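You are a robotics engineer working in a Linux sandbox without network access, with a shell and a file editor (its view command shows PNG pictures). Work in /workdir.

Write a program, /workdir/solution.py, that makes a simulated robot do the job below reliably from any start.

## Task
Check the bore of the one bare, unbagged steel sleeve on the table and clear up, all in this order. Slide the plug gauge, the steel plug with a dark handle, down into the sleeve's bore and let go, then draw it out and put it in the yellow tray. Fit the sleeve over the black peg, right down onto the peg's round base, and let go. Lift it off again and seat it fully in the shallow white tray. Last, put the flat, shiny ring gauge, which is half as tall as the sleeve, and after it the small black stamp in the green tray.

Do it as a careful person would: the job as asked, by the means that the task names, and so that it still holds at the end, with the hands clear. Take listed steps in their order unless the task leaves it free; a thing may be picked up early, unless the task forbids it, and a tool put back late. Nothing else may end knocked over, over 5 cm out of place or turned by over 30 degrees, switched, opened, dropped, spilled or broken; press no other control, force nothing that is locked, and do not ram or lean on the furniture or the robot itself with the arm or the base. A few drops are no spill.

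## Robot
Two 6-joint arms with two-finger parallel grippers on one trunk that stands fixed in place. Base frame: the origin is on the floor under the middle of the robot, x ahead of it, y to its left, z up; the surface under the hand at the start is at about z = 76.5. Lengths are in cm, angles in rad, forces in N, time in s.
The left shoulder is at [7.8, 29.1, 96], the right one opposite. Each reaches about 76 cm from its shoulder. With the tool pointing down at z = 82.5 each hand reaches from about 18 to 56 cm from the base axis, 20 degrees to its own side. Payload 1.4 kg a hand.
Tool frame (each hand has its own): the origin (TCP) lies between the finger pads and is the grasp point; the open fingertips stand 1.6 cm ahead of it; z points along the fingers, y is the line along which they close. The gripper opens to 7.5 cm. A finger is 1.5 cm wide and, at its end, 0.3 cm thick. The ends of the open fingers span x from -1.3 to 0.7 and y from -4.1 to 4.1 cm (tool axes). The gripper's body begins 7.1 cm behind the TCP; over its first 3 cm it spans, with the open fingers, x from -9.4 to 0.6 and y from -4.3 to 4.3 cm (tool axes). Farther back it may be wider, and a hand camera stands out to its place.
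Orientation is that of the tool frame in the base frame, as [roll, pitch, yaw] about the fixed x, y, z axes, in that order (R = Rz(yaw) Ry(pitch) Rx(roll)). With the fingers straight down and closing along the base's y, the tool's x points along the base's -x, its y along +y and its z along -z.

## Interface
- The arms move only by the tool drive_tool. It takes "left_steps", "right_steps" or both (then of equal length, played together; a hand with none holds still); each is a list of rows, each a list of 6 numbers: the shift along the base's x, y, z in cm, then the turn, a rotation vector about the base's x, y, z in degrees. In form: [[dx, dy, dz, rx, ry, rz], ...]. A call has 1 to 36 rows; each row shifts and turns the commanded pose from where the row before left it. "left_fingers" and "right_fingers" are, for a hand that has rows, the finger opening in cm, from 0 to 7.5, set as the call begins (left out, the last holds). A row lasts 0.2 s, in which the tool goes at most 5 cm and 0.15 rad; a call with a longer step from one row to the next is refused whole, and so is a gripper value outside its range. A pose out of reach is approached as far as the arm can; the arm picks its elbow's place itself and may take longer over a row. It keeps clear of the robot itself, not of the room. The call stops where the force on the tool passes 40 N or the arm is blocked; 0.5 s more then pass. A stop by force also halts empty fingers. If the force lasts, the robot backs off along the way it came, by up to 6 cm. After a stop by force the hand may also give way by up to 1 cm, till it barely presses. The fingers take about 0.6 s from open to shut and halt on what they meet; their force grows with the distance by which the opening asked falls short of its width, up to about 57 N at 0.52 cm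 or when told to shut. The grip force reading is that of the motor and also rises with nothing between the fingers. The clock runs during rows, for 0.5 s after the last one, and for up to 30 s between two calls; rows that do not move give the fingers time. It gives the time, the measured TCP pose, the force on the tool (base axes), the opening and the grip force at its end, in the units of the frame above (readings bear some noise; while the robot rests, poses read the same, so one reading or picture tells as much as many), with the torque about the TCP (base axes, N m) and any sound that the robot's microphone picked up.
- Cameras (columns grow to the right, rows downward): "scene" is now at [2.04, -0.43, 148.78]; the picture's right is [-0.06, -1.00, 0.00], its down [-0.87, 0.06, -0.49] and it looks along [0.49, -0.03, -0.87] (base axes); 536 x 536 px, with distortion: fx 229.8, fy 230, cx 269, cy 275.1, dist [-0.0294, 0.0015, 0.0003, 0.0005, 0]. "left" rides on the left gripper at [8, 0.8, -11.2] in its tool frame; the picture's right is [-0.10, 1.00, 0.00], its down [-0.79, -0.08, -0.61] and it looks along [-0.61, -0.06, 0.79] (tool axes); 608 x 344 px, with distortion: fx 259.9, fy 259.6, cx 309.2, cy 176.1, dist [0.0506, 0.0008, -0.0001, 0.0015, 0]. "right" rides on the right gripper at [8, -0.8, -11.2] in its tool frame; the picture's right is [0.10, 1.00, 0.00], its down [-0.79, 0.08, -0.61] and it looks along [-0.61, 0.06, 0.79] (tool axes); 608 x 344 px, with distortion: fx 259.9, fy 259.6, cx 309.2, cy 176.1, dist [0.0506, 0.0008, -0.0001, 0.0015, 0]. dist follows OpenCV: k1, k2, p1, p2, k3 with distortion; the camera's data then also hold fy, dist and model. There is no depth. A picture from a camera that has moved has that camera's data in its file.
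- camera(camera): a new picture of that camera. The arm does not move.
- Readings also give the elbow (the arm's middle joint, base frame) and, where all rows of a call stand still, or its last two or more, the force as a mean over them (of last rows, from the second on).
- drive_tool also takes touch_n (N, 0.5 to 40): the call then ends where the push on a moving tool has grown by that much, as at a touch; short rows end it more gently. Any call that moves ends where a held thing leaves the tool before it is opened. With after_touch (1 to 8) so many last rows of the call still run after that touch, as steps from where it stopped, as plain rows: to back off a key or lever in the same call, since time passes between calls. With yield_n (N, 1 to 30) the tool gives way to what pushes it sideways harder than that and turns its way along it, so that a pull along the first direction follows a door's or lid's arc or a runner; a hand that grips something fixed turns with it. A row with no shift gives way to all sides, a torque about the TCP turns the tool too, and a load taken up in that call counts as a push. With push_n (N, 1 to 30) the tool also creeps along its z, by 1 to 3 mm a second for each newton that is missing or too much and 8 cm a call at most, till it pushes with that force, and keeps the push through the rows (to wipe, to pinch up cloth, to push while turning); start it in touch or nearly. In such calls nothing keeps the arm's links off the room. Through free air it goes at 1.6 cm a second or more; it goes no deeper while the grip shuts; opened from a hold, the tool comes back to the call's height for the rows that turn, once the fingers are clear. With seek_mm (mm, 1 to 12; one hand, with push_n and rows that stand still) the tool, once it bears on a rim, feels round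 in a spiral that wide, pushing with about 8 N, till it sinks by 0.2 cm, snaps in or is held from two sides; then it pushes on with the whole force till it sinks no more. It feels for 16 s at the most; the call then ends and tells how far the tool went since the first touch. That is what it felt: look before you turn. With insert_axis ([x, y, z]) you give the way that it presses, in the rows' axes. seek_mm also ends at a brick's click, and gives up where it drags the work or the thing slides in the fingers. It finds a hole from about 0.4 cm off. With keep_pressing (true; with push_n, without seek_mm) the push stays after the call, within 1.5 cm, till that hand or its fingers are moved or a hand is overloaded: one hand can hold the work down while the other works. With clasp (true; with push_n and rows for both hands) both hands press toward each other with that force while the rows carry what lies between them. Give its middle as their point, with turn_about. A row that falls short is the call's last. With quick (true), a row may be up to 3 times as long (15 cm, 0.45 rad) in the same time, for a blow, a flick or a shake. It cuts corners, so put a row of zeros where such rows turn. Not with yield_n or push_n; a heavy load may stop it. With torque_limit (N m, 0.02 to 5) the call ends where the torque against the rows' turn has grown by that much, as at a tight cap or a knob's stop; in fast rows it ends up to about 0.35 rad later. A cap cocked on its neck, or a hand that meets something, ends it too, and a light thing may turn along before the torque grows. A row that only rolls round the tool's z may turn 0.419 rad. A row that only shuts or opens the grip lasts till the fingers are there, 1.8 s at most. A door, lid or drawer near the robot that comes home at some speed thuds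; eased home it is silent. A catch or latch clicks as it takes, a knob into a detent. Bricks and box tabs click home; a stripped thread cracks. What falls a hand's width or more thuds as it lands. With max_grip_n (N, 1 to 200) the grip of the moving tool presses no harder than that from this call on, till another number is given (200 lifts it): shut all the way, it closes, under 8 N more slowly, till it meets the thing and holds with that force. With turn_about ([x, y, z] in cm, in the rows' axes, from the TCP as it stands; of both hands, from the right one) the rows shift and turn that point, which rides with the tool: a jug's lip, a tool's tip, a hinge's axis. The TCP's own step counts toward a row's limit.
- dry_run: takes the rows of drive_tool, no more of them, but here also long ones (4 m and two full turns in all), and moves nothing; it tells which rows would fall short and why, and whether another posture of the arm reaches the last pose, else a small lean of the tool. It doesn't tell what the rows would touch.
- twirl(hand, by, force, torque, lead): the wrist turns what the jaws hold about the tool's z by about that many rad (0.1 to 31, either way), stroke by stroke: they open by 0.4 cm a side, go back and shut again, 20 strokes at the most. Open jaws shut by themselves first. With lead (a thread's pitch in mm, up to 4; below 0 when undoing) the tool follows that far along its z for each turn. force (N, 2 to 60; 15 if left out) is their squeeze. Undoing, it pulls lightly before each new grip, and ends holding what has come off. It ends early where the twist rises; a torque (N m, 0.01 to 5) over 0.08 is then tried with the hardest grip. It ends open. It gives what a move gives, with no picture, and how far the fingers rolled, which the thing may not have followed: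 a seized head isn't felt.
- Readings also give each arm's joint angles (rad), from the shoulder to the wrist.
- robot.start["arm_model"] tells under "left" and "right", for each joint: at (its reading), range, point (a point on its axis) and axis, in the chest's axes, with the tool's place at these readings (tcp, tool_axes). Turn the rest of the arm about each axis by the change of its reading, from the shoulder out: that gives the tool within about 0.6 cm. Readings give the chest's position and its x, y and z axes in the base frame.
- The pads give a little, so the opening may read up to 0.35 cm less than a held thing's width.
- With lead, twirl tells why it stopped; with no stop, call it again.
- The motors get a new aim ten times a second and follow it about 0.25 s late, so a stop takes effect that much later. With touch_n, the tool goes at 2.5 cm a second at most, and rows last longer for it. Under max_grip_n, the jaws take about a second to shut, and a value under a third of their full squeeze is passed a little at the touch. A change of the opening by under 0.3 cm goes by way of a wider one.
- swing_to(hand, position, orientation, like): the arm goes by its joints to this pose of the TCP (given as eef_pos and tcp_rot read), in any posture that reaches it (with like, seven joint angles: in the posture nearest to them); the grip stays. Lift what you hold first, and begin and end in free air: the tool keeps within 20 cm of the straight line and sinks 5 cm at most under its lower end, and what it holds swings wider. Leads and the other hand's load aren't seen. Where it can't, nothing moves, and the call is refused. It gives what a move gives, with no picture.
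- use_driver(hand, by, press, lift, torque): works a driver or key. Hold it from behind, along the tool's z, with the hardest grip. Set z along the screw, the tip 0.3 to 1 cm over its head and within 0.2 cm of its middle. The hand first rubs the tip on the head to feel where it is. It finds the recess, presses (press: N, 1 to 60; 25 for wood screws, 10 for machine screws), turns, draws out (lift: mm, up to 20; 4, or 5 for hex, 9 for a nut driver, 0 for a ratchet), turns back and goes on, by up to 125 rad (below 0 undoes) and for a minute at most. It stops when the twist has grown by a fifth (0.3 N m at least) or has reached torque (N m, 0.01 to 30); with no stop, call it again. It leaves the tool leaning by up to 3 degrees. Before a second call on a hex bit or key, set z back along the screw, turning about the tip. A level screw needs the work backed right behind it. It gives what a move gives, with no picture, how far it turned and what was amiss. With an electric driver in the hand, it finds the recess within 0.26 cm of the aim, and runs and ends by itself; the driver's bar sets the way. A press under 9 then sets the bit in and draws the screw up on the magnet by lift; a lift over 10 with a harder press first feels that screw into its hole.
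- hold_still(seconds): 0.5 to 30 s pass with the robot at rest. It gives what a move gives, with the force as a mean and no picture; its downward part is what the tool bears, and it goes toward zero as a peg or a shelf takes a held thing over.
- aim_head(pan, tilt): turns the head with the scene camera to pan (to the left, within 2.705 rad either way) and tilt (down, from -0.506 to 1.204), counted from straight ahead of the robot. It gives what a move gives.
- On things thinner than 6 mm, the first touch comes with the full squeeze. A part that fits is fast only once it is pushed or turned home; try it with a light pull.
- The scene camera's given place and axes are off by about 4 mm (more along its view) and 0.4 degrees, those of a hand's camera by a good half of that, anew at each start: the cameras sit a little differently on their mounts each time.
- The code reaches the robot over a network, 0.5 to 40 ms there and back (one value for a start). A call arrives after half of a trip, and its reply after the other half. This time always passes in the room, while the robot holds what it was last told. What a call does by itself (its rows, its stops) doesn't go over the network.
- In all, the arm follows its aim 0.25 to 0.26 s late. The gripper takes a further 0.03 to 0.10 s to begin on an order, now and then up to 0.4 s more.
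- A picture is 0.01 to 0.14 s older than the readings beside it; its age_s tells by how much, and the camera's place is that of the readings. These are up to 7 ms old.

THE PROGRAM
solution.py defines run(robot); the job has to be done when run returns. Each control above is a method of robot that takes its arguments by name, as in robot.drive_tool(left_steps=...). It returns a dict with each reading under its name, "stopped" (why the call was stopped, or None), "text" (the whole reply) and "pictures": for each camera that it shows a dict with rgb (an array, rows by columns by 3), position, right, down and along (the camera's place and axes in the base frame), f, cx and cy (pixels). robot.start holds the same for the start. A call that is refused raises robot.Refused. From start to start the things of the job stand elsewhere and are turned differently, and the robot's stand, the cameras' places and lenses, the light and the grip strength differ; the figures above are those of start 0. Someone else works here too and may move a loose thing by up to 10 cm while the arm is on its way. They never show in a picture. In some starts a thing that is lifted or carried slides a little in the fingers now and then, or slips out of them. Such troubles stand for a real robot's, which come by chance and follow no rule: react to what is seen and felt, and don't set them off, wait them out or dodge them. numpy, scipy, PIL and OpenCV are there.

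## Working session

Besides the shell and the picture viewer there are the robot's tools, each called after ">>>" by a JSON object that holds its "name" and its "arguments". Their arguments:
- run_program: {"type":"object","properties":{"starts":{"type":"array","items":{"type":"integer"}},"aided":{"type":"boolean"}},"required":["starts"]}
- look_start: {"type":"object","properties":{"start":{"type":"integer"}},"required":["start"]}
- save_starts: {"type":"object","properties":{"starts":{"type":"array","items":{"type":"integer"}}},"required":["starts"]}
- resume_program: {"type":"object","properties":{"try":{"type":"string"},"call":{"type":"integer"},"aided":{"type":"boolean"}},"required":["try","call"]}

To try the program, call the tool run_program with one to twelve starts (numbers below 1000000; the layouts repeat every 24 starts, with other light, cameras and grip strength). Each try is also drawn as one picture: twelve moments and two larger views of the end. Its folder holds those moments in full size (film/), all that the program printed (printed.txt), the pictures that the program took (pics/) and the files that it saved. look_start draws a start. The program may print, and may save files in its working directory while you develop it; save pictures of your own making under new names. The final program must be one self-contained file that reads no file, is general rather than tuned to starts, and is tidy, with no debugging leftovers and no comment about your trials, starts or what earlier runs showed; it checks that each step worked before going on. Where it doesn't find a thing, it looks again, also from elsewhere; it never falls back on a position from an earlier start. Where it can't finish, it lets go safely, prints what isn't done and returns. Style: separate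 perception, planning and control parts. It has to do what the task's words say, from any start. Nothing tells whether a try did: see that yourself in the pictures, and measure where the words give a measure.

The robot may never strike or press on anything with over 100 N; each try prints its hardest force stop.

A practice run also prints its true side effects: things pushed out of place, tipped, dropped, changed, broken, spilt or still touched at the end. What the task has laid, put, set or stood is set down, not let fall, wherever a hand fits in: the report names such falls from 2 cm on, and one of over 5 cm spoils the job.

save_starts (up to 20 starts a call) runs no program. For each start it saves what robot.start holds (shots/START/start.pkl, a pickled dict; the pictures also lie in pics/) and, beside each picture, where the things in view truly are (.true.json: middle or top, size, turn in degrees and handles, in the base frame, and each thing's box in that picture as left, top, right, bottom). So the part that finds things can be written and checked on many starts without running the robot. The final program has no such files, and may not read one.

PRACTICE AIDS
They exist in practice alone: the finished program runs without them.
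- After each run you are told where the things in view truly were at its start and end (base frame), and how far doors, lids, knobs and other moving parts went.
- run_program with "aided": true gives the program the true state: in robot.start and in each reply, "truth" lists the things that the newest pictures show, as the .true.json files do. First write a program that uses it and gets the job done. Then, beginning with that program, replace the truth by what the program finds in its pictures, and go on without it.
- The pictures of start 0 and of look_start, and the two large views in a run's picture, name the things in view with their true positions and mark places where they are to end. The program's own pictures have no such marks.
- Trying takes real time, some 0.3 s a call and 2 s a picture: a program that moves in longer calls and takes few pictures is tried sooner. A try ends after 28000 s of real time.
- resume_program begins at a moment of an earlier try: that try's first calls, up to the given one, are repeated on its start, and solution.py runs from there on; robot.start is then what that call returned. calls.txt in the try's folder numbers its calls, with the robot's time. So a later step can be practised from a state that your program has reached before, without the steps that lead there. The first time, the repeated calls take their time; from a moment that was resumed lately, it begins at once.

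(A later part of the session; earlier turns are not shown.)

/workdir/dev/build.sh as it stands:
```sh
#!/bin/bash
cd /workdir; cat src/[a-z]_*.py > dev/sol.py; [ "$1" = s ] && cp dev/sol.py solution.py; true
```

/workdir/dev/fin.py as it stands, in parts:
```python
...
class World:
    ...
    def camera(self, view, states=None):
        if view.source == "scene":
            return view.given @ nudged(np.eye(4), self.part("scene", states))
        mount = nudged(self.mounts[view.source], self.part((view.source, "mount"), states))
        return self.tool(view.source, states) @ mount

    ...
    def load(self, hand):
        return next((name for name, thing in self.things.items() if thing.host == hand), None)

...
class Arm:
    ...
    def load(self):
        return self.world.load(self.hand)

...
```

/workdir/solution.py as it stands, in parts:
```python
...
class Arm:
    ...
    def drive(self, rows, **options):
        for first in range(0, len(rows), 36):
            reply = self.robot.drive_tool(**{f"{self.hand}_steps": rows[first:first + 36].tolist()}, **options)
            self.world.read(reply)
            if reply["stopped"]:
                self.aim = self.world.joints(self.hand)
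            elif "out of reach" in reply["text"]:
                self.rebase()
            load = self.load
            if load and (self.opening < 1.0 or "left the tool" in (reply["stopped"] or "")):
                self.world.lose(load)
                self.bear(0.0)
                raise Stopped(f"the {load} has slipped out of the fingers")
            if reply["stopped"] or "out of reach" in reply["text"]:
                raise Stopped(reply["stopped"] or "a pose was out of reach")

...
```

View /workdir/view/a.png

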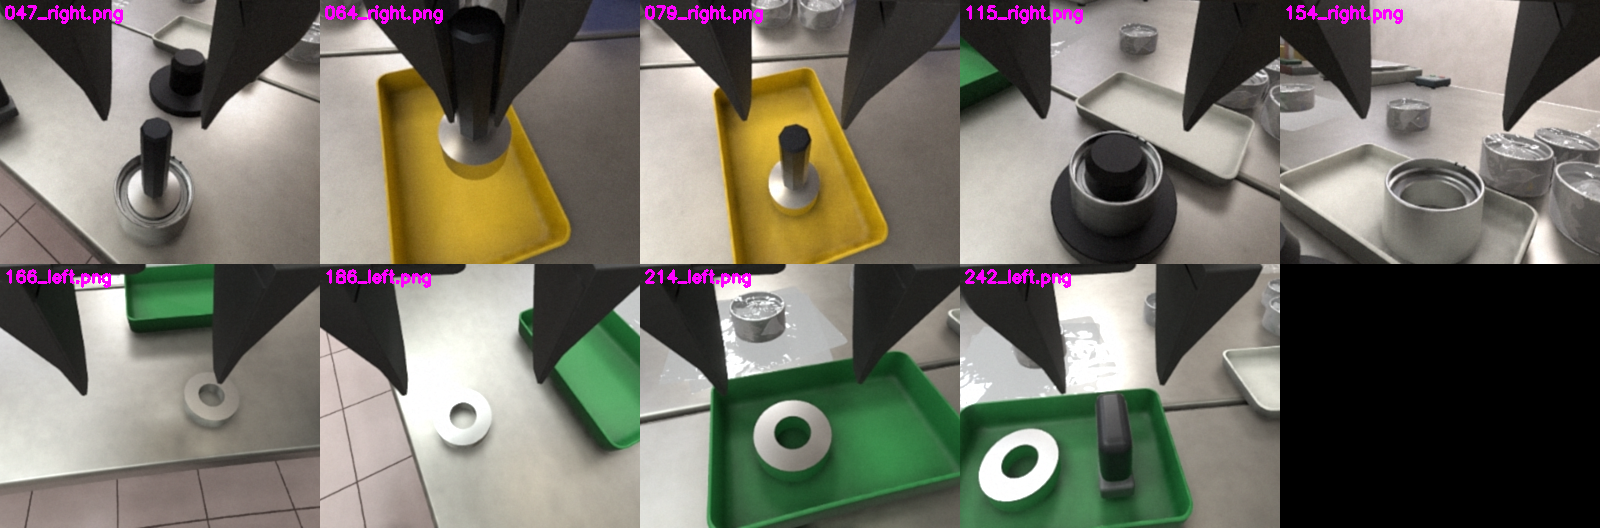

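>>> {"name": "run_program", "arguments": {"starts": [1001,1004,1006,1007,1009,1010,1012,1015,1016,1017,1019,1023]}}

```text
start 1001: the program ran to its end; ended at 315 s after 183 calls; force stops 0; side effects: none; picture: runs/024_start1001/film.png
truly, at the start (base frame, cm): plug gauge middle [39.0, -11.5, 82.0], turned -110.0 degrees; sleeve's bore top [45.2, 4.5, 76.5], turned -179.0 degrees; yellow sample tray top [49.4, -28.7, 76.7], turned -85.0 degrees; bare steel sleeve middle [45.2, 4.5, 78.2], turned -179.0 degrees; base of the gauge peg top [51.0, -8.0, 77.6], turned 90.0 degrees; white to-measure tray top [62.0, -6.5, 76.8], turned 90.0 degrees; 30 mm ring gauge middle [43.3, 38.0, 77.4], turned 1.0 degrees; green bore-ok tray top [52.5, 22.8, 76.7], turned 106.0 degrees; pre-inked inspection stamp middle [38.9, 20.4, 79.9], turned -147.0 degrees; yellow sample tray middle [49.4, -28.7, 78.2], turned -85.0 degrees; black bore gauge peg middle [51.0, -8.0, 79.4], turned 90.0 degrees; bagged steel sleeve middle [70.3, -34.5, 78.3], turned 34.0 degrees; bagged steel sleeve middle [71.3, -26.5, 78.3], turned 112.0 degrees; bagged steel sleeve middle [69.0, -42.5, 78.3], turned 53.0 degrees; white to-measure tray middle [62.0, -6.5, 77.5], turned 90.0 degrees; bagged steel sleeve middle [71.3, -18.9, 78.3], turned -172.0 degrees
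truly, at the end (base frame, cm): plug gauge middle [49.5, -30.1, 82.4], turned -143.0 degrees; sleeve's bore top [62.1, -7.8, 76.9], turned 169.0 degrees; yellow sample tray top [49.4, -28.7, 76.7], turned -85.0 degrees; bare steel sleeve middle [62.1, -7.8, 78.6], turned 169.0 degrees; base of the gauge peg top [51.0, -8.0, 77.6], turned 90.0 degrees; white to-measure tray top [62.0, -6.5, 76.8], turned 90.0 degrees; 30 mm ring gauge middle [51.6, 25.8, 77.8], turned -20.0 degrees; green bore-ok tray top [52.5, 22.8, 76.7], turned 106.0 degrees; pre-inked inspection stamp middle [53.7, 18.4, 80.3], turned -164.0 degrees; lid middle [50.0, -72.0, 101.3], turned 90.0 degrees; green water bottle middle [50.0, -72.0, 89.1], turned 90.0 degrees

start 1004: the program ran to its end; ended at 340 s after 203 calls; force stops 0; side effects: none; picture: runs/024_start1004/film.png
truly, at the start (base frame, cm): plug gauge middle [39.2, -26.3, 82.0], turned -66.0 degrees; sleeve's bore top [35.6, 1.4, 76.5], turned 33.0 degrees; yellow sample tray top [52.5, -30.0, 76.7], turned -109.0 degrees; bare steel sleeve middle [35.6, 1.4, 78.2], turned 33.0 degrees; base of the gauge peg top [51.0, -8.0, 77.6], turned 90.0 degrees; white to-measure tray top [62.0, -6.5, 76.8], turned 90.0 degrees; 30 mm ring gauge middle [44.0, 34.2, 77.4], turned 137.0 degrees; green bore-ok tray top [53.5, 18.2, 76.7], turned -96.0 degrees; pre-inked inspection stamp middle [40.1, 23.1, 79.9], turned 126.0 degrees; yellow sample tray middle [52.5, -30.0, 78.2], turned -109.0 degrees; black bore gauge peg middle [51.0, -8.0, 79.4], turned 90.0 degrees; green bore-ok tray middle [53.5, 18.2, 78.2], turned -96.0 degrees; white to-measure tray middle [62.0, -6.5, 77.5], turned 90.0 degrees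; bagged steel sleeve middle [70.3, -34.5, 78.3], turned 34.0 degrees; bagged steel sleeve middle [69.0, -42.5, 78.3], turned 53.0 degrees; bagged steel sleeve middle [71.3, -26.5, 78.3], turned 112.0 degrees
truly, at the end (base frame, cm): plug gauge middle [51.9, -31.4, 82.4], turned -74.0 degrees; sleeve's bore top [62.3, -7.7, 76.9], turned 10.0 degrees; yellow sample tray top [52.5, -30.0, 76.7], turned -109.0 degrees; bare steel sleeve middle [62.3, -7.7, 78.6], turned 10.0 degrees; base of the gauge peg top [51.0, -8.0, 77.6], turned 90.0 degrees; white to-measure tray top [62.0, -6.5, 76.8], turned 90.0 degrees; 30 mm ring gauge middle [54.2, 21.2, 77.8], turned 119.0 degrees; green bore-ok tray top [53.5, 18.2, 76.7], turned -96.0 degrees; pre-inked inspection stamp middle [53.0, 13.7, 80.3], turned 174.0 degrees; lid middle [50.0, -72.0, 101.3], turned 90.0 degrees; green water bottle middle [50.0, -72.0, 89.1], turned 90.0 degrees

start 1006: the program ran to its end; ended at 317 s after 188 calls; force stops 0; side effects: none; picture: runs/024_start1006/film.png
truly, at the start (base frame, cm): plug gauge middle [51.8, 2.0, 82.0], turned 36.0 degrees; sleeve's bore top [33.9, 19.8, 76.5], turned -76.0 degrees; yellow sample tray top [55.2, 19.8, 76.7], turned 135.0 degrees; bare steel sleeve middle [33.9, 19.8, 78.2], turned -76.0 degrees; base of the gauge peg top [41.7, 30.4, 77.6], turned 135.0 degrees; white to-measure tray top [48.4, 39.2, 76.8], turned 135.0 degrees; 30 mm ring gauge middle [4.0, 54.2, 77.4], turned -137.0 degrees; green bore-ok tray top [26.0, 52.8, 76.7], turned -45.0 degrees; pre-inked inspection stamp middle [10.7, 48.4, 79.9], turned 78.0 degrees; black bore gauge peg middle [41.7, 30.4, 79.4], turned 135.0 degrees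; green bore-ok tray middle [26.0, 52.8, 78.2], turned -45.0 degrees; white to-measure tray middle [48.4, 39.2, 77.5], turned 135.0 degrees; yellow sample tray middle [55.2, 19.8, 78.2], turned 135.0 degrees; bagged steel sleeve middle [60.5, 44.2, 78.3], turned -25.0 degrees; bagged steel sleeve middle [51.2, 60.5, 78.3], turned 92.0 degrees; bagged steel sleeve middle [63.8, 37.1, 78.3], turned -127.0 degrees
truly, at the end (base frame, cm): plug gauge middle [56.3, 18.7, 82.4], turned 51.0 degrees; sleeve's bore top [47.5, 40.3, 76.9], turned -10.0 degrees; yellow sample tray top [55.2, 19.8, 76.7], turned 135.0 degrees; bare steel sleeve middle [47.5, 40.3, 78.6], turned -10.0 degrees; base of the gauge peg top [41.7, 30.4, 77.6], turned 134.0 degrees; white to-measure tray top [48.4, 39.3, 76.8], turned 135.0 degrees; 30 mm ring gauge middle [23.8, 55.0, 77.8], turned 172.0 degrees; green bore-ok tray top [26.0, 52.7, 76.7], turned -45.0 degrees; pre-inked inspection stamp middle [29.2, 49.5, 80.3], turned 45.0 degrees; green bore-ok tray middle [26.0, 52.7, 78.2], turned -45.0 degrees; bagged steel sleeve middle [32.2, 68.9, 78.5], turned 175.0 degrees; milky bag middle [31.0, 70.3, 76.7]; milky bag middle [31.9, 69.8, 76.6]; light blue rag middle [11.4, 83.9, 77.4], its own corners [[16.7, 85.8, 76.8], [10.0, 95.3, 76.8], [0.0, 83.7, 76.8], [10.5, 71.7, 76.9]], 79% lying open; black bore gauge peg middle [41.7, 30.4, 79.4], turned 134.0 degrees; white to-measure tray middle [48.4, 39.3, 77.5], turned 135.0 degrees

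start 1007: the program ran to its end; ended at 315 s after 185 calls; force stops 0; side effects: none; picture: runs/024_start1007/film.png
truly, at the start (base frame, cm): plug gauge middle [34.7, -18.0, 82.0], turned -29.0 degrees; sleeve's bore top [29.4, -6.0, 76.5], turned -47.0 degrees; yellow sample tray top [44.0, -36.9, 76.7], turned -150.0 degrees; bare steel sleeve middle [29.4, -6.0, 78.2], turned -47.0 degrees; base of the gauge peg top [46.0, -8.0, 77.6], turned 90.0 degrees; white to-measure tray top [57.0, -6.5, 76.8], turned 90.0 degrees; 30 mm ring gauge middle [35.2, 30.9, 77.4], turned -121.0 degrees; green bore-ok tray top [47.1, 22.1, 76.7], turned -88.0 degrees; pre-inked inspection stamp middle [28.7, 8.3, 79.9], turned -91.0 degrees; black bore gauge peg middle [46.0, -8.0, 79.4], turned 90.0 degrees; green bore-ok tray middle [47.1, 22.1, 78.2], turned -88.0 degrees; yellow sample tray middle [44.0, -36.9, 78.2], turned -150.0 degrees; white to-measure tray middle [57.0, -6.5, 77.5], turned 90.0 degrees
truly, at the end (base frame, cm): plug gauge middle [48.0, -34.6, 82.4], turned -59.0 degrees; sleeve's bore top [57.7, -9.0, 76.9], turned -62.0 degrees; yellow sample tray top [44.0, -36.9, 76.7], turned -150.0 degrees; bare steel sleeve middle [57.7, -9.0, 78.6], turned -62.0 degrees; base of the gauge peg top [46.0, -8.0, 77.6], turned 90.0 degrees; white to-measure tray top [57.0, -6.5, 76.8], turned 90.0 degrees; 30 mm ring gauge middle [47.1, 25.2, 77.8], turned -127.0 degrees; green bore-ok tray top [47.1, 22.1, 76.7], turned -88.0 degrees; pre-inked inspection stamp middle [47.3, 17.6, 80.3], turned 2.0 degrees; green water bottle middle [45.0, -72.0, 89.1], turned 90.0 degrees; yellow sample tray middle [44.0, -36.9, 78.2], turned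 -150.0 degrees

start 1009: the program ran to its end; ended at 264 s after 157 calls; force stops 0; side effects: sleeve is still touched; picture: runs/024_start1009/film.png
truly, at the start (base frame, cm): plug gauge middle [36.7, -19.1, 82.0], turned -178.0 degrees; sleeve's bore top [29.6, 1.0, 76.5], turned 20.0 degrees; yellow sample tray top [48.0, -25.0, 76.7], turned 90.0 degrees; bare steel sleeve middle [29.6, 1.0, 78.2], turned 20.0 degrees; base of the gauge peg top [46.0, -8.0, 77.6], turned 90.0 degrees; white to-measure tray top [57.0, -6.5, 76.8], turned 90.0 degrees; 30 mm ring gauge middle [37.0, 39.0, 77.4], turned 86.0 degrees; green bore-ok tray top [48.3, 22.3, 76.7], turned -89.0 degrees; pre-inked inspection stamp middle [48.6, 8.1, 79.9], turned 154.0 degrees; yellow sample tray middle [48.0, -25.0, 78.2], turned 90.0 degrees; black bore gauge peg middle [46.0, -8.0, 79.4], turned 90.0 degrees; bagged steel sleeve middle [65.3, -34.5, 78.3], turned 34.0 degrees; bagged steel sleeve middle [66.3, -26.5, 78.3], turned 112.0 degrees; bagged steel sleeve middle [64.0, -42.5, 78.3], turned 53.0 degrees; bagged steel sleeve middle [66.3, -18.9, 78.3], turned -172.0 degrees; white to-measure tray middle [57.0, -6.5, 77.5], turned 90.0 degrees
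truly, at the end (base frame, cm): plug gauge middle [48.0, -29.6, 82.4], turned 169.0 degrees; sleeve's bore top [55.2, -4.1, 76.9], turned -88.0 degrees; yellow sample tray top [48.0, -25.1, 76.7], turned 90.0 degrees; bare steel sleeve middle [55.2, -4.1, 78.6], turned -88.0 degrees; base of the gauge peg top [46.0, -8.0, 77.6], turned 90.0 degrees; white to-measure tray top [56.4, -6.6, 76.8], turned 92.0 degrees; 30 mm ring gauge middle [37.0, 39.0, 77.4], turned 86.0 degrees; green bore-ok tray top [48.3, 22.3, 76.7], turned -89.0 degrees; pre-inked inspection stamp middle [48.6, 8.1, 79.9], turned 154.0 degrees; black bore gauge peg middle [46.0, -8.0, 79.4], turned 90.0 degrees; white to-measure tray middle [56.4, -6.6, 77.5], turned 92.0 degrees; yellow sample tray middle [48.0, -25.1, 78.2], turned 90.0 degrees; bagged steel sleeve middle [69.0, -11.5, 78.3], turned -70.0 degrees; bagged steel sleeve middle [66.3, -18.9, 78.3], turned -172.0 degrees; bagged steel sleeve middle [66.3, -26.5, 78.3], turned 112.0 degrees; bagged steel sleeve middle [75.8, -15.2, 78.3], turned -26.0 degrees
Trying to seat the sleeve in the white tray: the hand has met something.
Trying to seat the sleeve in the white tray: the hand has met something.
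Trying to seat the sleeve in the white tray: the hand has met something.
Trying to seat the sleeve in the white tray: the hand has met something.
Trying to seat the sleeve in the white tray: the hand has met something.
Trying to seat the sleeve in the white tray: the hand has met something.
Trying to seat the sleeve in the white tray: the hand has met something.
Trying to seat the sleeve in the white tray: the hand has met something.
Not done: seat the sleeve in the white tray.
Not done: put the ring gauge in the green tray.
Not done: put the stamp in the green tray.

start 1010: the program ran to its end; ended at 328 s after 189 calls; force stops 0; side effects: sample tray was pushed out of place; picture: runs/024_start1010/film.png
truly, at the start (base frame, cm): plug gauge middle [40.7, -27.9, 82.0], turned 168.0 degrees; sleeve's bore top [39.4, -11.0, 76.5], turned -171.0 degrees; yellow sample tray top [53.7, -33.7, 76.7], turned 106.0 degrees; bare steel sleeve middle [39.4, -11.0, 78.2], turned -171.0 degrees; base of the gauge peg top [51.0, -8.0, 77.6], turned 90.0 degrees; white to-measure tray top [62.0, -6.5, 76.8], turned 90.0 degrees; 30 mm ring gauge middle [37.5, 29.3, 77.4], turned 88.0 degrees; green bore-ok tray top [51.1, 15.1, 76.7], turned -5.0 degrees; pre-inked inspection stamp middle [39.2, -0.7, 79.9], turned -166.0 degrees; lid middle [50.0, -72.0, 101.3], turned 90.0 degrees; green bore-ok tray middle [51.1, 15.1, 78.2], turned -5.0 degrees; green water bottle middle [50.0, -72.0, 89.1], turned 90.0 degrees; yellow sample tray middle [53.7, -33.7, 78.2], turned 106.0 degrees
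truly, at the end (base frame, cm): plug gauge middle [55.7, -38.3, 82.4], turned 162.0 degrees; sleeve's bore top [62.0, -9.2, 76.9], turned -168.0 degrees; yellow sample tray top [57.1, -42.4, 76.7], turned 110.0 degrees; bare steel sleeve middle [62.0, -9.2, 78.6], turned -168.0 degrees; base of the gauge peg top [51.0, -7.9, 77.6], turned 89.0 degrees; white to-measure tray top [62.0, -6.5, 76.8], turned 90.0 degrees; 30 mm ring gauge middle [47.9, 15.3, 77.8], turned 17.0 degrees; green bore-ok tray top [51.1, 15.1, 76.7], turned -5.0 degrees; pre-inked inspection stamp middle [55.5, 14.8, 80.3], turned -94.0 degrees; lid middle [50.0, -72.0, 101.3], turned 90.0 degrees; green water bottle middle [50.0, -72.0, 89.1], turned 90.0 degrees
Trying to put the plug gauge in the yellow tray: the yellow tray has been moved.

start 1012: the program ran to its end; ended at 347 s after 207 calls; force stops 0; side effects: none; picture: runs/024_start1012/film.png
truly, at the start (base frame, cm): plug gauge middle [40.0, -6.2, 82.0], turned 43.0 degrees; sleeve's bore top [36.0, 3.1, 76.5], turned 40.0 degrees; yellow sample tray top [49.5, -30.6, 76.7], turned 135.0 degrees; bare steel sleeve middle [36.0, 3.1, 78.2], turned 40.0 degrees; base of the gauge peg top [51.0, -3.0, 77.6], turned 90.0 degrees; white to-measure tray top [62.0, -1.5, 76.8], turned 90.0 degrees; 30 mm ring gauge middle [38.4, 29.3, 77.4], turned -91.0 degrees; green bore-ok tray top [54.0, 27.0, 76.7], turned 90.0 degrees; pre-inked inspection stamp middle [43.3, 16.9, 79.9], turned -143.0 degrees; yellow sample tray middle [49.5, -30.6, 78.2], turned 135.0 degrees; black bore gauge peg middle [51.0, -3.0, 79.4], turned 90.0 degrees; bagged steel sleeve middle [69.0, -37.5, 78.3], turned 53.0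 degrees; bagged steel sleeve middle [70.3, -29.5, 78.3], turned 34.0 degrees; bagged steel sleeve middle [71.3, -21.5, 78.3], turned 112.0 degrees; bagged steel sleeve middle [71.3, -13.9, 78.3], turned -172.0 degrees; green bore-ok tray middle [54.0, 27.0, 78.2], turned 90.0 degrees
truly, at the end (base frame, cm): plug gauge middle [48.5, -29.5, 82.4], turned 13.0 degrees; sleeve's bore top [62.0, 1.2, 76.9], turned 33.0 degrees; yellow sample tray top [49.5, -30.6, 76.7], turned 135.0 degrees; bare steel sleeve middle [62.0, 1.2, 78.6], turned 33.0 degrees; base of the gauge peg top [50.9, -3.0, 77.6], turned 90.0 degrees; white to-measure tray top [62.0, -1.5, 76.8], turned 90.0 degrees; 30 mm ring gauge middle [54.1, 30.2, 77.8], turned -91.0 degrees; green bore-ok tray top [54.0, 27.0, 76.7], turned 90.0 degrees; pre-inked inspection stamp middle [53.9, 22.4, 80.3], turned -180.0 degrees; lid middle [50.0, -67.0, 101.3], turned 90.0 degrees; green water bottle middle [50.0, -67.0, 89.1], turned 90.0 degrees

start 1015: the program ran to its end; ended at 326 s after 199 calls; force stops 0; side effects: none; picture: runs/024_start1015/film.png
truly, at the start (base frame, cm): plug gauge middle [37.1, -16.5, 82.0], turned 18.0 degrees; sleeve's bore top [37.6, -5.4, 76.5], turned 125.0 degrees; yellow sample tray top [42.4, -33.7, 76.7], turned -7.0 degrees; bare steel sleeve middle [37.6, -5.4, 78.2], turned 125.0 degrees; base of the gauge peg top [51.0, -8.0, 77.6], turned 90.0 degrees; white to-measure tray top [62.0, -6.5, 76.8], turned 90.0 degrees; 30 mm ring gauge middle [35.6, 39.4, 77.4], turned -166.0 degrees; pre-inked inspection stamp middle [48.2, 10.1, 79.9], turned -141.0 degrees; yellow sample tray middle [42.4, -33.7, 78.2], turned -7.0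 degrees; black bore gauge peg middle [51.0, -8.0, 79.4], turned 90.0 degrees; bagged steel sleeve middle [70.3, -34.5, 78.3], turned 34.0 degrees; bagged steel sleeve middle [71.3, -26.5, 78.3], turned 112.0 degrees; bagged steel sleeve middle [69.0, -42.5, 78.3], turned 53.0 degrees; white to-measure tray middle [62.0, -6.5, 77.5], turned 90.0 degrees; bagged steel sleeve middle [71.3, -18.9, 78.3], turned -172.0 degrees; green bore-ok tray middle [54.9, 27.7, 78.2], turned 95.0 degrees
truly, at the end (base frame, cm): plug gauge middle [38.0, -33.2, 82.4], turned -9.0 degrees; sleeve's bore top [62.2, -9.3, 76.9], turned 109.0 degrees; yellow sample tray top [42.4, -33.7, 76.7], turned -7.0 degrees; bare steel sleeve middle [62.2, -9.3, 78.6], turned 109.0 degrees; base of the gauge peg top [51.0, -8.0, 77.6], turned 90.0 degrees; white to-measure tray top [62.0, -6.5, 76.8], turned 90.0 degrees; 30 mm ring gauge middle [54.8, 31.0, 77.8], turned 177.0 degrees; green bore-ok tray top [54.9, 27.7, 76.7], turned 95.0 degrees; pre-inked inspection stamp middle [55.4, 23.3, 80.3], turned 178.0 degrees; lid middle [50.0, -72.0, 101.3], turned 90.0 degrees; yellow sample tray middle [42.4, -33.7, 78.2], turned -7.0 degrees; green water bottle middle [50.0, -72.0, 89.1], turned 90.0 degrees

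start 1016: the program ran to its end; ended at 326 s after 195 calls; force stops 0; side effects: none; picture: runs/024_start1016/film.png
truly, at the start (base frame, cm): plug gauge middle [48.1, 4.7, 82.0], turned 153.0 degrees; sleeve's bore top [37.7, 14.5, 76.5], turned -145.0 degrees; yellow sample tray top [58.7, 16.3, 76.7], turned 135.0 degrees; bare steel sleeve middle [37.7, 14.5, 78.2], turned -145.0 degrees; base of the gauge peg top [45.3, 26.9, 77.6], turned 135.0 degrees; white to-measure tray top [52.0, 35.7, 76.8], turned 135.0 degrees; 30 mm ring gauge middle [3.3, 53.8, 77.4], turned 175.0 degrees; green bore-ok tray top [27.0, 49.6, 76.7], turned -43.0 degrees; pre-inked inspection stamp middle [25.0, 35.2, 79.9], turned -131.0 degrees; black bore gauge peg middle [45.3, 26.9, 79.4], turned 135.0 degrees; green bore-ok tray middle [27.0, 49.6, 78.2], turned -43.0 degrees; white to-measure tray middle [52.0, 35.7, 77.5], turned 135.0 degrees; yellow sample tray middle [58.7, 16.3, 78.2], turned 135.0 degrees; bagged steel sleeve middle [35.7, 65.4, 78.5], turned 175.0 degrees
truly, at the end (base frame, cm): plug gauge middle [59.9, 15.2, 82.4], turned 172.0 degrees; sleeve's bore top [51.0, 36.9, 76.9], turned -62.0 degrees; yellow sample tray top [58.7, 16.3, 76.7], turned 135.0 degrees; bare steel sleeve middle [51.0, 36.9, 78.6], turned -62.0 degrees; base of the gauge peg top [45.2, 26.9, 77.6], turned 135.0 degrees; white to-measure tray top [52.0, 35.7, 76.8], turned 135.0 degrees; 30 mm ring gauge middle [24.6, 51.8, 77.8], turned 87.0 degrees; green bore-ok tray top [27.0, 49.6, 76.7], turned -43.0 degrees; pre-inked inspection stamp middle [30.4, 46.7, 80.3], turned -132.0 degrees; green bore-ok tray middle [27.0, 49.6, 78.2], turned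 -43.0 degrees; bagged steel sleeve middle [35.7, 65.4, 78.5], turned 175.0 degrees; milky bag middle [34.5, 66.8, 76.7]; milky bag middle [35.4, 66.3, 76.6]; light blue rag middle [15.0, 80.4, 77.4], its own corners [[20.2, 82.3, 76.8], [13.6, 91.8, 76.8], [3.6, 80.1, 76.8], [14.1, 68.2, 76.9]], 79% lying open

start 1017: the program ran to its end; ended at 316 s after 190 calls; force stops 0; side effects: none; picture: runs/024_start1017/film.png
truly, at the start (base frame, cm): plug gauge middle [40.2, -20.8, 82.0], turned 78.0 degrees; sleeve's bore top [38.8, -8.3, 76.5], turned -141.0 degrees; yellow sample tray top [58.0, -25.0, 76.7], turned 90.0 degrees; bare steel sleeve middle [38.8, -8.3, 78.2], turned -141.0 degrees; base of the gauge peg top [56.0, -8.0, 77.6], turned 90.0 degrees; white to-measure tray top [67.0, -6.5, 76.8], turned 90.0 degrees; 30 mm ring gauge middle [47.3, 33.4, 77.4], turned 96.0 degrees; green bore-ok tray top [59.1, 20.7, 76.7], turned 88.0 degrees; pre-inked inspection stamp middle [43.9, 9.5, 79.9], turned 134.0 degrees; lid middle [55.0, -72.0, 101.3], turned 90.0 degrees; green bore-ok tray middle [59.1, 20.7, 78.2], turned 88.0 degrees; green water bottle middle [55.0, -72.0, 89.1], turned 90.0 degrees; black bore gauge peg middle [56.0, -8.0, 79.4], turned 90.0 degrees
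truly, at the end (base frame, cm): plug gauge middle [58.1, -29.6, 82.4], turned 63.0 degrees; sleeve's bore top [66.8, -10.6, 76.9], turned -124.0 degrees; yellow sample tray top [58.0, -25.0, 76.7], turned 90.0 degrees; bare steel sleeve middle [66.8, -10.6, 78.6], turned -124.0 degrees; base of the gauge peg top [56.0, -8.0, 77.6], turned 90.0 degrees; white to-measure tray top [67.0, -6.5, 76.8], turned 90.0 degrees; 30 mm ring gauge middle [58.9, 17.5, 77.8], turned 79.0 degrees; green bore-ok tray top [59.1, 20.7, 76.7], turned 88.0 degrees; pre-inked inspection stamp middle [59.1, 25.3, 80.3], turned 179.0 degrees; lid middle [55.0, -72.0, 101.3], turned 90.0 degrees
solution.py:466: RuntimeWarning: invalid value encountered in divide
  return np.maximum((across - along) / (np.abs(across) + along + 1), -0.2) @ self.weights / self.share

start 1019: the program ran to its end; ended at 326 s after 205 calls; force stops 0; side effects: none; picture: runs/024_start1019/film.png
truly, at the start (base frame, cm): plug gauge middle [46.8, -24.7, 82.0], turned -78.0 degrees; sleeve's bore top [43.5, -1.4, 76.5], turned -83.0 degrees; yellow sample tray top [58.0, -25.0, 76.7], turned 90.0 degrees; bare steel sleeve middle [43.5, -1.4, 78.2], turned -83.0 degrees; base of the gauge peg top [56.0, -8.0, 77.6], turned 90.0 degrees; white to-measure tray top [67.0, -6.5, 76.8], turned 90.0 degrees; 30 mm ring gauge middle [44.7, 31.0, 77.4], turned -110.0 degrees; green bore-ok tray top [59.0, 22.0, 76.7], turned 90.0 degrees; pre-inked inspection stamp middle [51.9, 4.1, 79.9], turned 53.0 degrees; lid middle [55.0, -72.0, 101.3], turned 90.0 degrees; green water bottle middle [55.0, -72.0, 89.1], turned 90.0 degrees; green bore-ok tray middle [59.0, 22.0, 78.2], turned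 90.0 degrees; black bore gauge peg middle [56.0, -8.0, 79.4], turned 90.0 degrees
truly, at the end (base frame, cm): plug gauge middle [58.1, -29.5, 82.4], turned -83.0 degrees; sleeve's bore top [67.1, -10.6, 76.9], turned -76.0 degrees; yellow sample tray top [58.0, -25.0, 76.7], turned 90.0 degrees; bare steel sleeve middle [67.1, -10.6, 78.6], turned -76.0 degrees; base of the gauge peg top [56.0, -8.0, 77.6], turned 90.0 degrees; white to-measure tray top [67.0, -6.5, 76.8], turned 90.0 degrees; 30 mm ring gauge middle [59.1, 18.8, 77.8], turned -117.0 degrees; green bore-ok tray top [59.0, 22.0, 76.7], turned 90.0 degrees; pre-inked inspection stamp middle [59.2, 26.6, 80.3], turned 60.0 degrees; lid middle [55.0, -72.0, 101.3], turned 90.0 degrees

start 1023: the program ran to its end; ended at 314 s after 192 calls; force stops 0; side effects: none; picture: runs/024_start1023/film.png
truly, at the start (base frame, cm): plug gauge middle [43.3, -24.9, 82.0], turned 64.0 degrees; sleeve's bore top [42.9, 4.3, 76.5], turned -33.0 degrees; yellow sample tray top [54.9, -22.7, 76.7], turned 99.0 degrees; bare steel sleeve middle [42.9, 4.3, 78.2], turned -33.0 degrees; base of the gauge peg top [56.0, -3.0, 77.6], turned 90.0 degrees; white to-measure tray top [67.0, -1.5, 76.8], turned 90.0 degrees; 30 mm ring gauge middle [46.5, 33.5, 77.4], turned -175.0 degrees; green bore-ok tray top [60.1, 19.5, 76.7], turned 95.0 degrees; pre-inked inspection stamp middle [37.9, 25.7, 79.9], turned 97.0 degrees; yellow sample tray middle [54.9, -22.7, 78.2], turned 99.0 degrees; black bore gauge peg middle [56.0, -3.0, 79.4], turned 90.0 degrees; bagged steel sleeve middle [74.0, -37.5, 78.3], turned 53.0 degrees; bagged steel sleeve middle [75.3, -29.5, 78.3], turned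 34.0 degrees; bagged steel sleeve middle [76.3, -21.5, 78.3], turned 112.0 degrees; green water bottle middle [55.0, -67.0, 89.1], turned 90.0 degrees; green bore-ok tray middle [60.1, 19.5, 78.2], turned 95.0 degrees
truly, at the end (base frame, cm): plug gauge middle [55.3, -25.6, 82.4], turned 64.0 degrees; sleeve's bore top [67.3, -5.4, 76.9], turned -63.0 degrees; yellow sample tray top [54.9, -22.7, 76.7], turned 99.0 degrees; bare steel sleeve middle [67.3, -5.4, 78.6], turned -63.0 degrees; base of the gauge peg top [56.0, -3.0, 77.6], turned 90.0 degrees; white to-measure tray top [67.0, -1.5, 76.8], turned 90.0 degrees; 30 mm ring gauge middle [59.9, 22.6, 77.8], turned -166.0 degrees; green bore-ok tray top [60.1, 19.5, 76.7], turned 95.0 degrees; pre-inked inspection stamp middle [59.8, 14.8, 80.3], turned 177.0 degrees; lid middle [55.0, -67.0, 101.3], turned 90.0 degrees; green water bottle middle [55.0, -67.0, 89.1], turned 90.0 degrees
```

```bash
cd /workdir; cp solution.py dev/old/final_024.py; cat > dev/seq.py <<'EOF'
import glob,cv2,sys,numpy as np
run,a,b,cols=sys.argv[1],int(sys.argv[2]),int(sys.argv[3]),int(sys.argv[4])
t=[]
for p in sorted(glob.glob('runs/%s/pics/*.png'%run)):
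    n=int(p.split('/')[-1][:3])
    if a<=n<=b:
        im=cv2.imread(p)
        im=cv2.resize(im[90:262,140:444],(608,344)) if 'scene' in p else im[::-1,::-1].copy()
        im=cv2.resize(im,(456,258),interpolation=cv2.INTER_AREA); cv2.putText(im,p.split('/')[-1],(4,18),0,.55,(255,0,255),2); t.append(im)
while len(t)%cols: t.append(t[0]*0)
cv2.imwrite('view/%s.png'%(sys.argv[5] if len(sys.argv)>5 else 'a'),np.vstack([np.hstack(t[i:i+cols]) for i in range(0,len(t),cols)]))
EOF
ls runs/024_start1009/pics/*.png | sed 's/.*\///; s/.png//' | cut -c1-5 | tr '\n' ' '; echo; ls runs/024_start1010/pics/*.png | sed 's/.*\///' | cut -c1-5 | tr '\n' ' '; python dev/seq.py 024_start1009 120 200 3; python dev/seq.py 024_start1010 50 72 3 b; tail -50 runs/024_start1009/calls.txt | tr '\n' ';' | sed 's/drive_tool/d/g'
```

```text
000_l 000_r 000_s 005_s 006_s 007_s 008_s 011_r 015_r 017_r 022_r 025_r 027_r 030_r 035_r 041_r 042_s 044_r 047_r 049_r 055_r 061_r 063_r 066_r 069_r 075_r 076_s 079_r 085_r 087_r 092_r 096_r 100_r 105_r 111_r 112_s 114_r 118_r 120_r 127_r 131_r 136_r 141_r 145_r 150_r 154_r 157_r 161_r 
000_l 000_r 000_s 006_s 007_s 008_s 009_s 012_r 016_r 020_r 025_r 027_r 030_r 032_r 038_r 042_r 048_r 049_s 051_r 054_r 056_r 063_r 065_r 066_s 071_r 073_r 075_r 078_r 081_r 087_r 088_s 090_r 096_r 098_r 103_r 106_r 109_r 112_r 116_r 121_r 122_s 124_r 127_r 130_r 137_r 142_r 144_r 146_r 150_r 155_r 156_s 159_l 164_l 166_l 170_l 173_l 175_l 177_l 180_l 186_l 187_s 189_l 192_l 194_l 199_l 201_l 204_l 207_l 210_l 215_l 218_s 108 193.0 s d;109 194.4 s d;110 194.4 s camera;111 196.6 s d;112 199.5 s d;113 200.5 s d;114 200.5 s camera;115 203.2 s d;116 204.1 s d;117 205.1 s d;118 206.0 s d;119 206.1 s camera;120 207.9 s d;121 208.8 s d;122 208.9 s camera;123 211.5 s d;124 212.9 s d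;125 214.2 s d;126 215.6 s d;127 215.6 s camera;128 218.3 s d;129 219.2 s d;130 219.2 s camera;131 221.2 s d;132 222.1 s d;133 222.2 s camera;134 224.7 s d;135 226.0 s d;136 227.3 s d;137 227.4 s camera;138 229.5 s d;139 231.5 s d;140 233.5 s d;141 234.4 s d;142 237.2 s d;143 238.3 s d;144 241.1 s d;145 242.2 s d;146 244.9 s d;147 246.1 s d;148 248.8 s d;149 250.0 s d;150 252.3 s d;151 253.4 s d;152 255.8 s d;153 257.3 s d;154 259.7 s d;155 260.8 s d;156 263.2 s d;157 264.3 s d;
```

View /workdir/view/a.png

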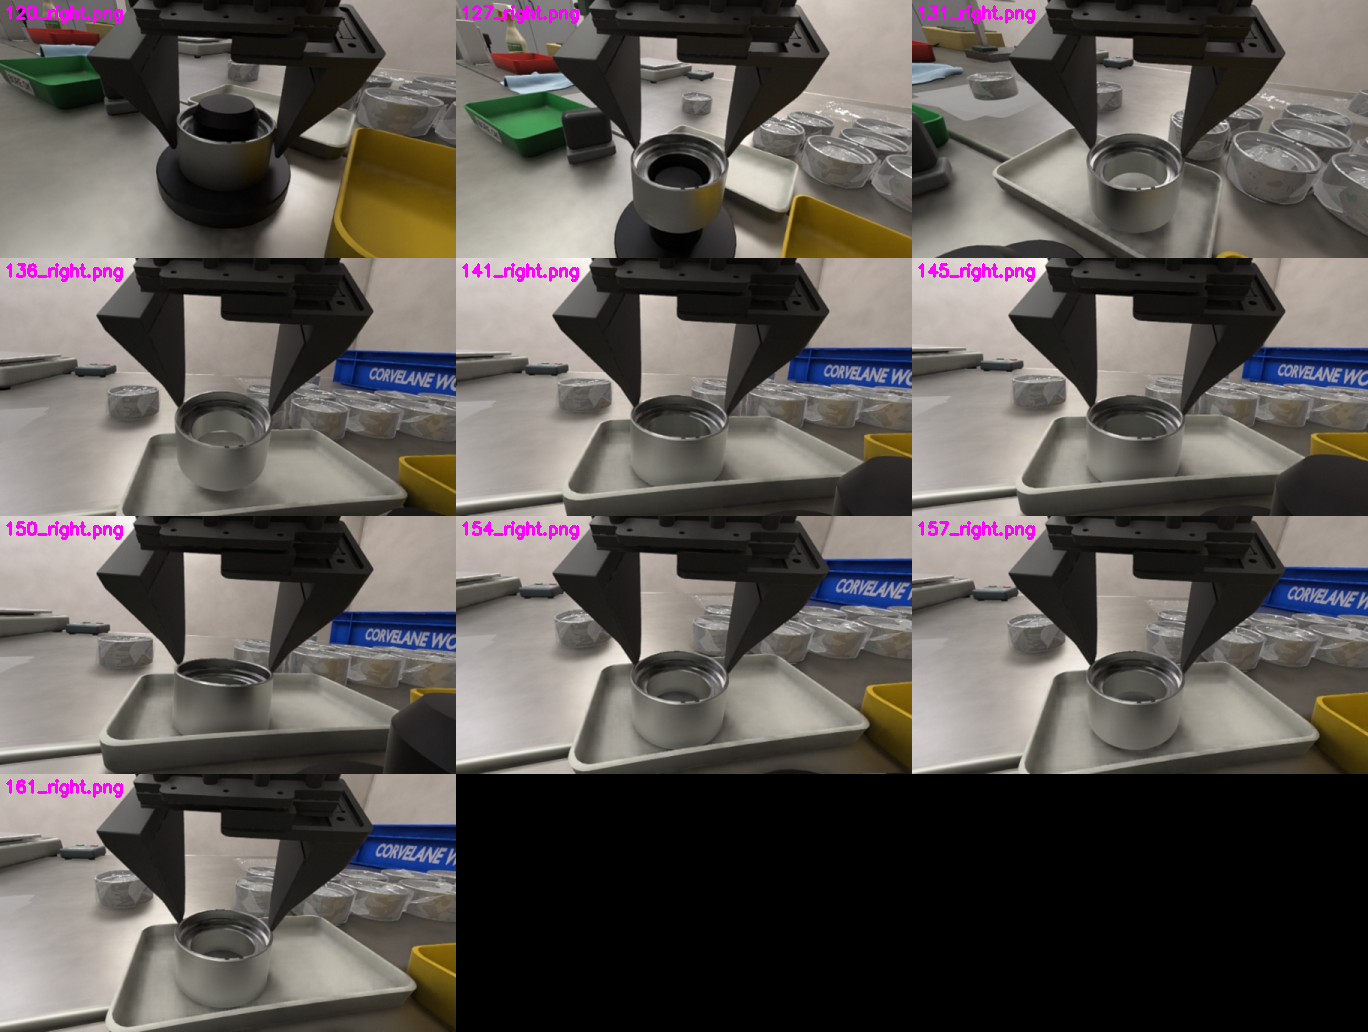

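View /workdir/view/b.png

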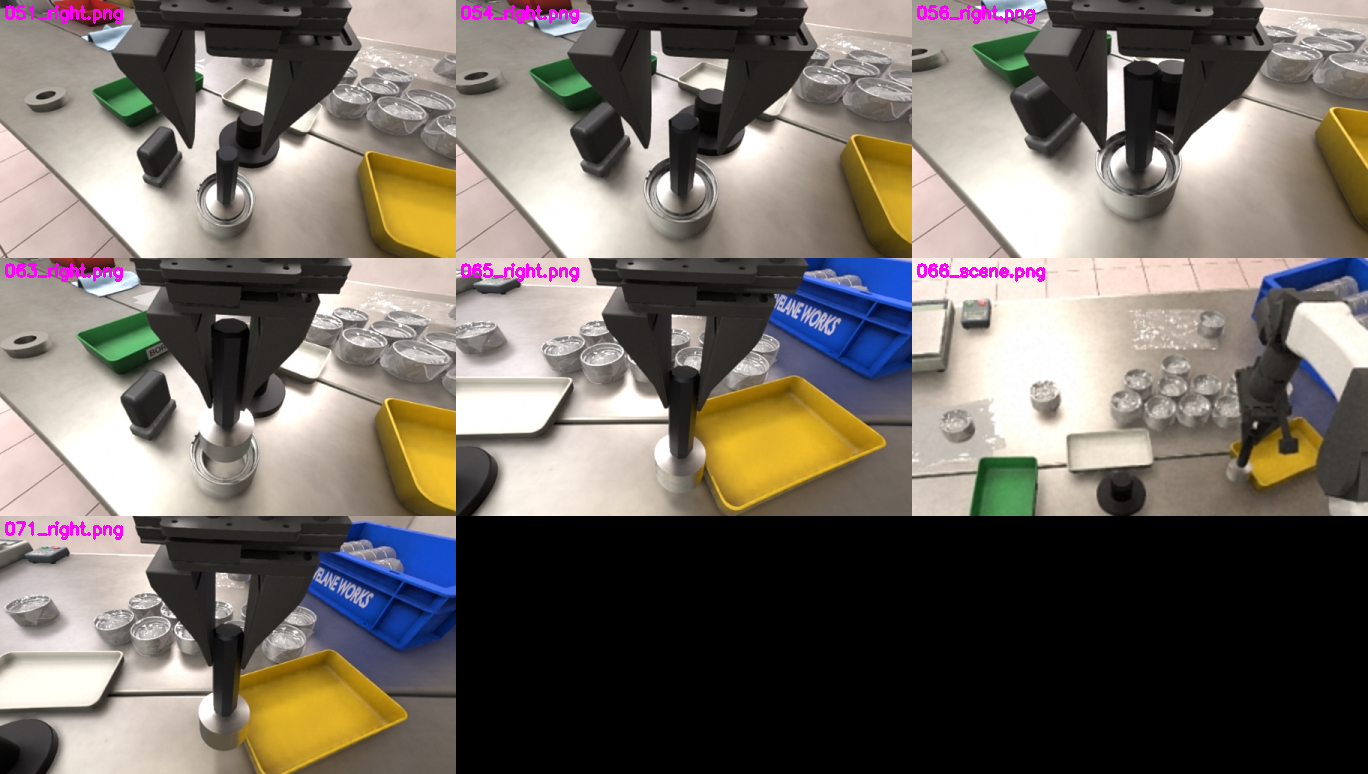

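```bash
cd /workdir; dev/build.sh s; cat dev/mv.py | head -30
```

```text
from dv import *
from lk import load
def table(run,h):
    w=load(run,1)[0];K=w.chains[h];M=pickle.load(open(f'/workdir/runs/{run}/moves.pkl','rb'));aim=K.tool_at(K.rest);out=[]
    for n,name,k,o in M:
        if h+'_steps' not in k: continue
        A=[aim]
        for r in k[h+'_steps']: aim=nudged(aim,np.r_[r[:3],np.array(r[3:])*DEG]);A.append(aim)
        out.append((n,K.solve(np.array(A))[0],K.solve(tool_of(o,h))[0],o,k))
    return out
if __name__=='__main__':
    T=table(sys.argv[1],sys.argv[2]);f=lambda x:' '.join('%5.1f'%v if abs(v)<99 else '  ***' for v in x*1e3)
    for a,b in zip(T,T[1:]):
        if int(sys.argv[3])<=b[0]<=int(sys.argv[4]): print('%3d %2d'%(b[0],len(b[1])-1),'daim',f(b[1][-1]-a[1][-1]),'| dq',f(b[2]-a[2]),'| lead',f(b[1][-1]-b[2]),b[3][sys.argv[2]+'_ft_force'])
```

>>> {"name": "run_program", "arguments": {"starts": [1009,1010]}}

```text
start 1009: the program ran to its end; ended at 302 s after 191 calls; force stops 0; side effects: none; picture: runs/025_start1009/film.png
truly, at the start (base frame, cm): plug gauge middle [36.7, -19.1, 82.0], turned -178.0 degrees; sleeve's bore top [29.6, 1.0, 76.5], turned 20.0 degrees; yellow sample tray top [48.0, -25.0, 76.7], turned 90.0 degrees; bare steel sleeve middle [29.6, 1.0, 78.2], turned 20.0 degrees; base of the gauge peg top [46.0, -8.0, 77.6], turned 90.0 degrees; white to-measure tray top [57.0, -6.5, 76.8], turned 90.0 degrees; 30 mm ring gauge middle [37.0, 39.0, 77.4], turned 86.0 degrees; green bore-ok tray top [48.3, 22.3, 76.7], turned -89.0 degrees; pre-inked inspection stamp middle [48.6, 8.1, 79.9], turned 154.0 degrees; yellow sample tray middle [48.0, -25.0, 78.2], turned 90.0 degrees; black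 bore gauge peg middle [46.0, -8.0, 79.4], turned 90.0 degrees; bagged steel sleeve middle [65.3, -34.5, 78.3], turned 34.0 degrees; bagged steel sleeve middle [66.3, -26.5, 78.3], turned 112.0 degrees; bagged steel sleeve middle [64.0, -42.5, 78.3], turned 53.0 degrees; bagged steel sleeve middle [66.3, -18.9, 78.3], turned -172.0 degrees; white to-measure tray middle [57.0, -6.5, 77.5], turned 90.0 degrees
truly, at the end (base frame, cm): plug gauge middle [48.0, -29.5, 82.4], turned 157.0 degrees; sleeve's bore top [57.6, -9.1, 76.9], turned -18.0 degrees; yellow sample tray top [48.0, -25.0, 76.7], turned 90.0 degrees; bare steel sleeve middle [57.6, -9.1, 78.6], turned -18.0 degrees; base of the gauge peg top [46.0, -8.0, 77.6], turned 90.0 degrees; white to-measure tray top [57.0, -6.5, 76.8], turned 90.0 degrees; 30 mm ring gauge middle [48.7, 25.5, 77.8], turned 72.0 degrees; green bore-ok tray top [48.3, 22.3, 76.7], turned -89.0 degrees; pre-inked inspection stamp middle [48.3, 17.8, 80.3], turned -178.0 degrees; green water bottle middle [45.0, -72.0, 89.1], turned 90.0 degrees

start 1010: the program ran to its end; ended at 298 s after 183 calls; force stops 0; side effects: none; picture: runs/025_start1010/film.png
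truly, at the start (base frame, cm): plug gauge middle [40.7, -27.9, 82.0], turned 168.0 degrees; sleeve's bore top [39.4, -11.0, 76.5], turned -171.0 degrees; yellow sample tray top [53.7, -33.7, 76.7], turned 106.0 degrees; bare steel sleeve middle [39.4, -11.0, 78.2], turned -171.0 degrees; base of the gauge peg top [51.0, -8.0, 77.6], turned 90.0 degrees; white to-measure tray top [62.0, -6.5, 76.8], turned 90.0 degrees; 30 mm ring gauge middle [37.5, 29.3, 77.4], turned 88.0 degrees; green bore-ok tray top [51.1, 15.1, 76.7], turned -5.0 degrees; pre-inked inspection stamp middle [39.2, -0.7, 79.9], turned -166.0 degrees; lid middle [50.0, -72.0, 101.3], turned 90.0 degrees; green bore-ok tray middle [51.1, 15.1, 78.2], turned -5.0 degrees; green water bottle middle [50.0, -72.0, 89.1], turned 90.0 degrees; yellow sample tray middle [53.7, -33.7, 78.2], turned 106.0 degrees
truly, at the end (base frame, cm): plug gauge middle [53.3, -32.2, 82.4], turned 164.0 degrees; sleeve's bore top [62.0, -9.1, 76.9], turned -170.0 degrees; yellow sample tray top [53.7, -33.7, 76.7], turned 106.0 degrees; bare steel sleeve middle [62.0, -9.1, 78.6], turned -170.0 degrees; base of the gauge peg top [51.0, -7.9, 77.6], turned 88.0 degrees; white to-measure tray top [62.0, -6.5, 76.8], turned 90.0 degrees; 30 mm ring gauge middle [47.9, 15.3, 77.8], turned 16.0 degrees; green bore-ok tray top [51.1, 15.1, 76.7], turned -5.0 degrees; pre-inked inspection stamp middle [55.6, 14.6, 80.3], turned -94.0 degrees; lid middle [50.0, -72.0, 101.3], turned 90.0 degrees; green water bottle middle [50.0, -72.0, 89.1], turned 90.0 degrees
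```

```bash
cd /workdir; cat > solution.py <<'EOF'
import numpy as np
def show(r):
    print(r['clock'], r['right_eef_pos'], r['right_tcp_rot'], r['right_ft_force'], r['right_opening'], np.round(r['right_joint angles'],3).tolist(), r['stopped'])
    print([l for l in r['text'].split('\n') if not l.startswith(('clock','left','right_','chest','head'))][:4])
def run(robot):
    show(robot.start)
    print(np.round(robot.start['arm_model']['right']['range'],2).tolist() if 'arm_model' in robot.start else None)
    r=robot.camera(camera='right'); print([(t['name'],t.get('centre'),t.get('tilt')) for t in r.get('truth',[]) if t['name'].startswith(('bare','white','black bore'))])
    robot.camera(camera='scene')
    for k in range(3): show(robot.drive_tool(right_steps=[[0,0,.5,0,0,0]]*3+[[0]*6]))
EOF
python - <<'EOF'
import json,glob,numpy as np
np.set_printoptions(suppress=True,precision=2)
for p in sorted(glob.glob('/workdir/runs/024_start1009/pics/1[2-6]*.json')):
    j=json.load(open(p)); print(p[-14:],np.array(j['position']),np.array(j['along']))
EOF
```

```text
120_right.json [ 36.22 -15.06  86.85] [ 0.72  0.51 -0.47]
127_right.json [ 36.8  -14.73  92.5 ] [ 0.74  0.52 -0.43]
131_right.json [ 46.53 -14.83  90.17] [ 0.78  0.42 -0.46]
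136_right.json [43.47 -1.38 87.44] [ 0.96 -0.17 -0.2 ]
141_right.json [43.78 -1.45 85.26] [ 0.97 -0.18 -0.17]
145_right.json [43.53 -1.54 85.38] [ 0.97 -0.19 -0.18]
150_right.json [43.89 -1.33 84.19] [ 0.97 -0.19 -0.14]
154_right.json [45.31 -1.92 87.96] [ 0.9  -0.16 -0.4 ]
157_right.json [45.4  -1.87 88.49] [ 0.91 -0.17 -0.39]
161_right.json [45.38 -1.85 87.43] [ 0.91 -0.18 -0.38]
```

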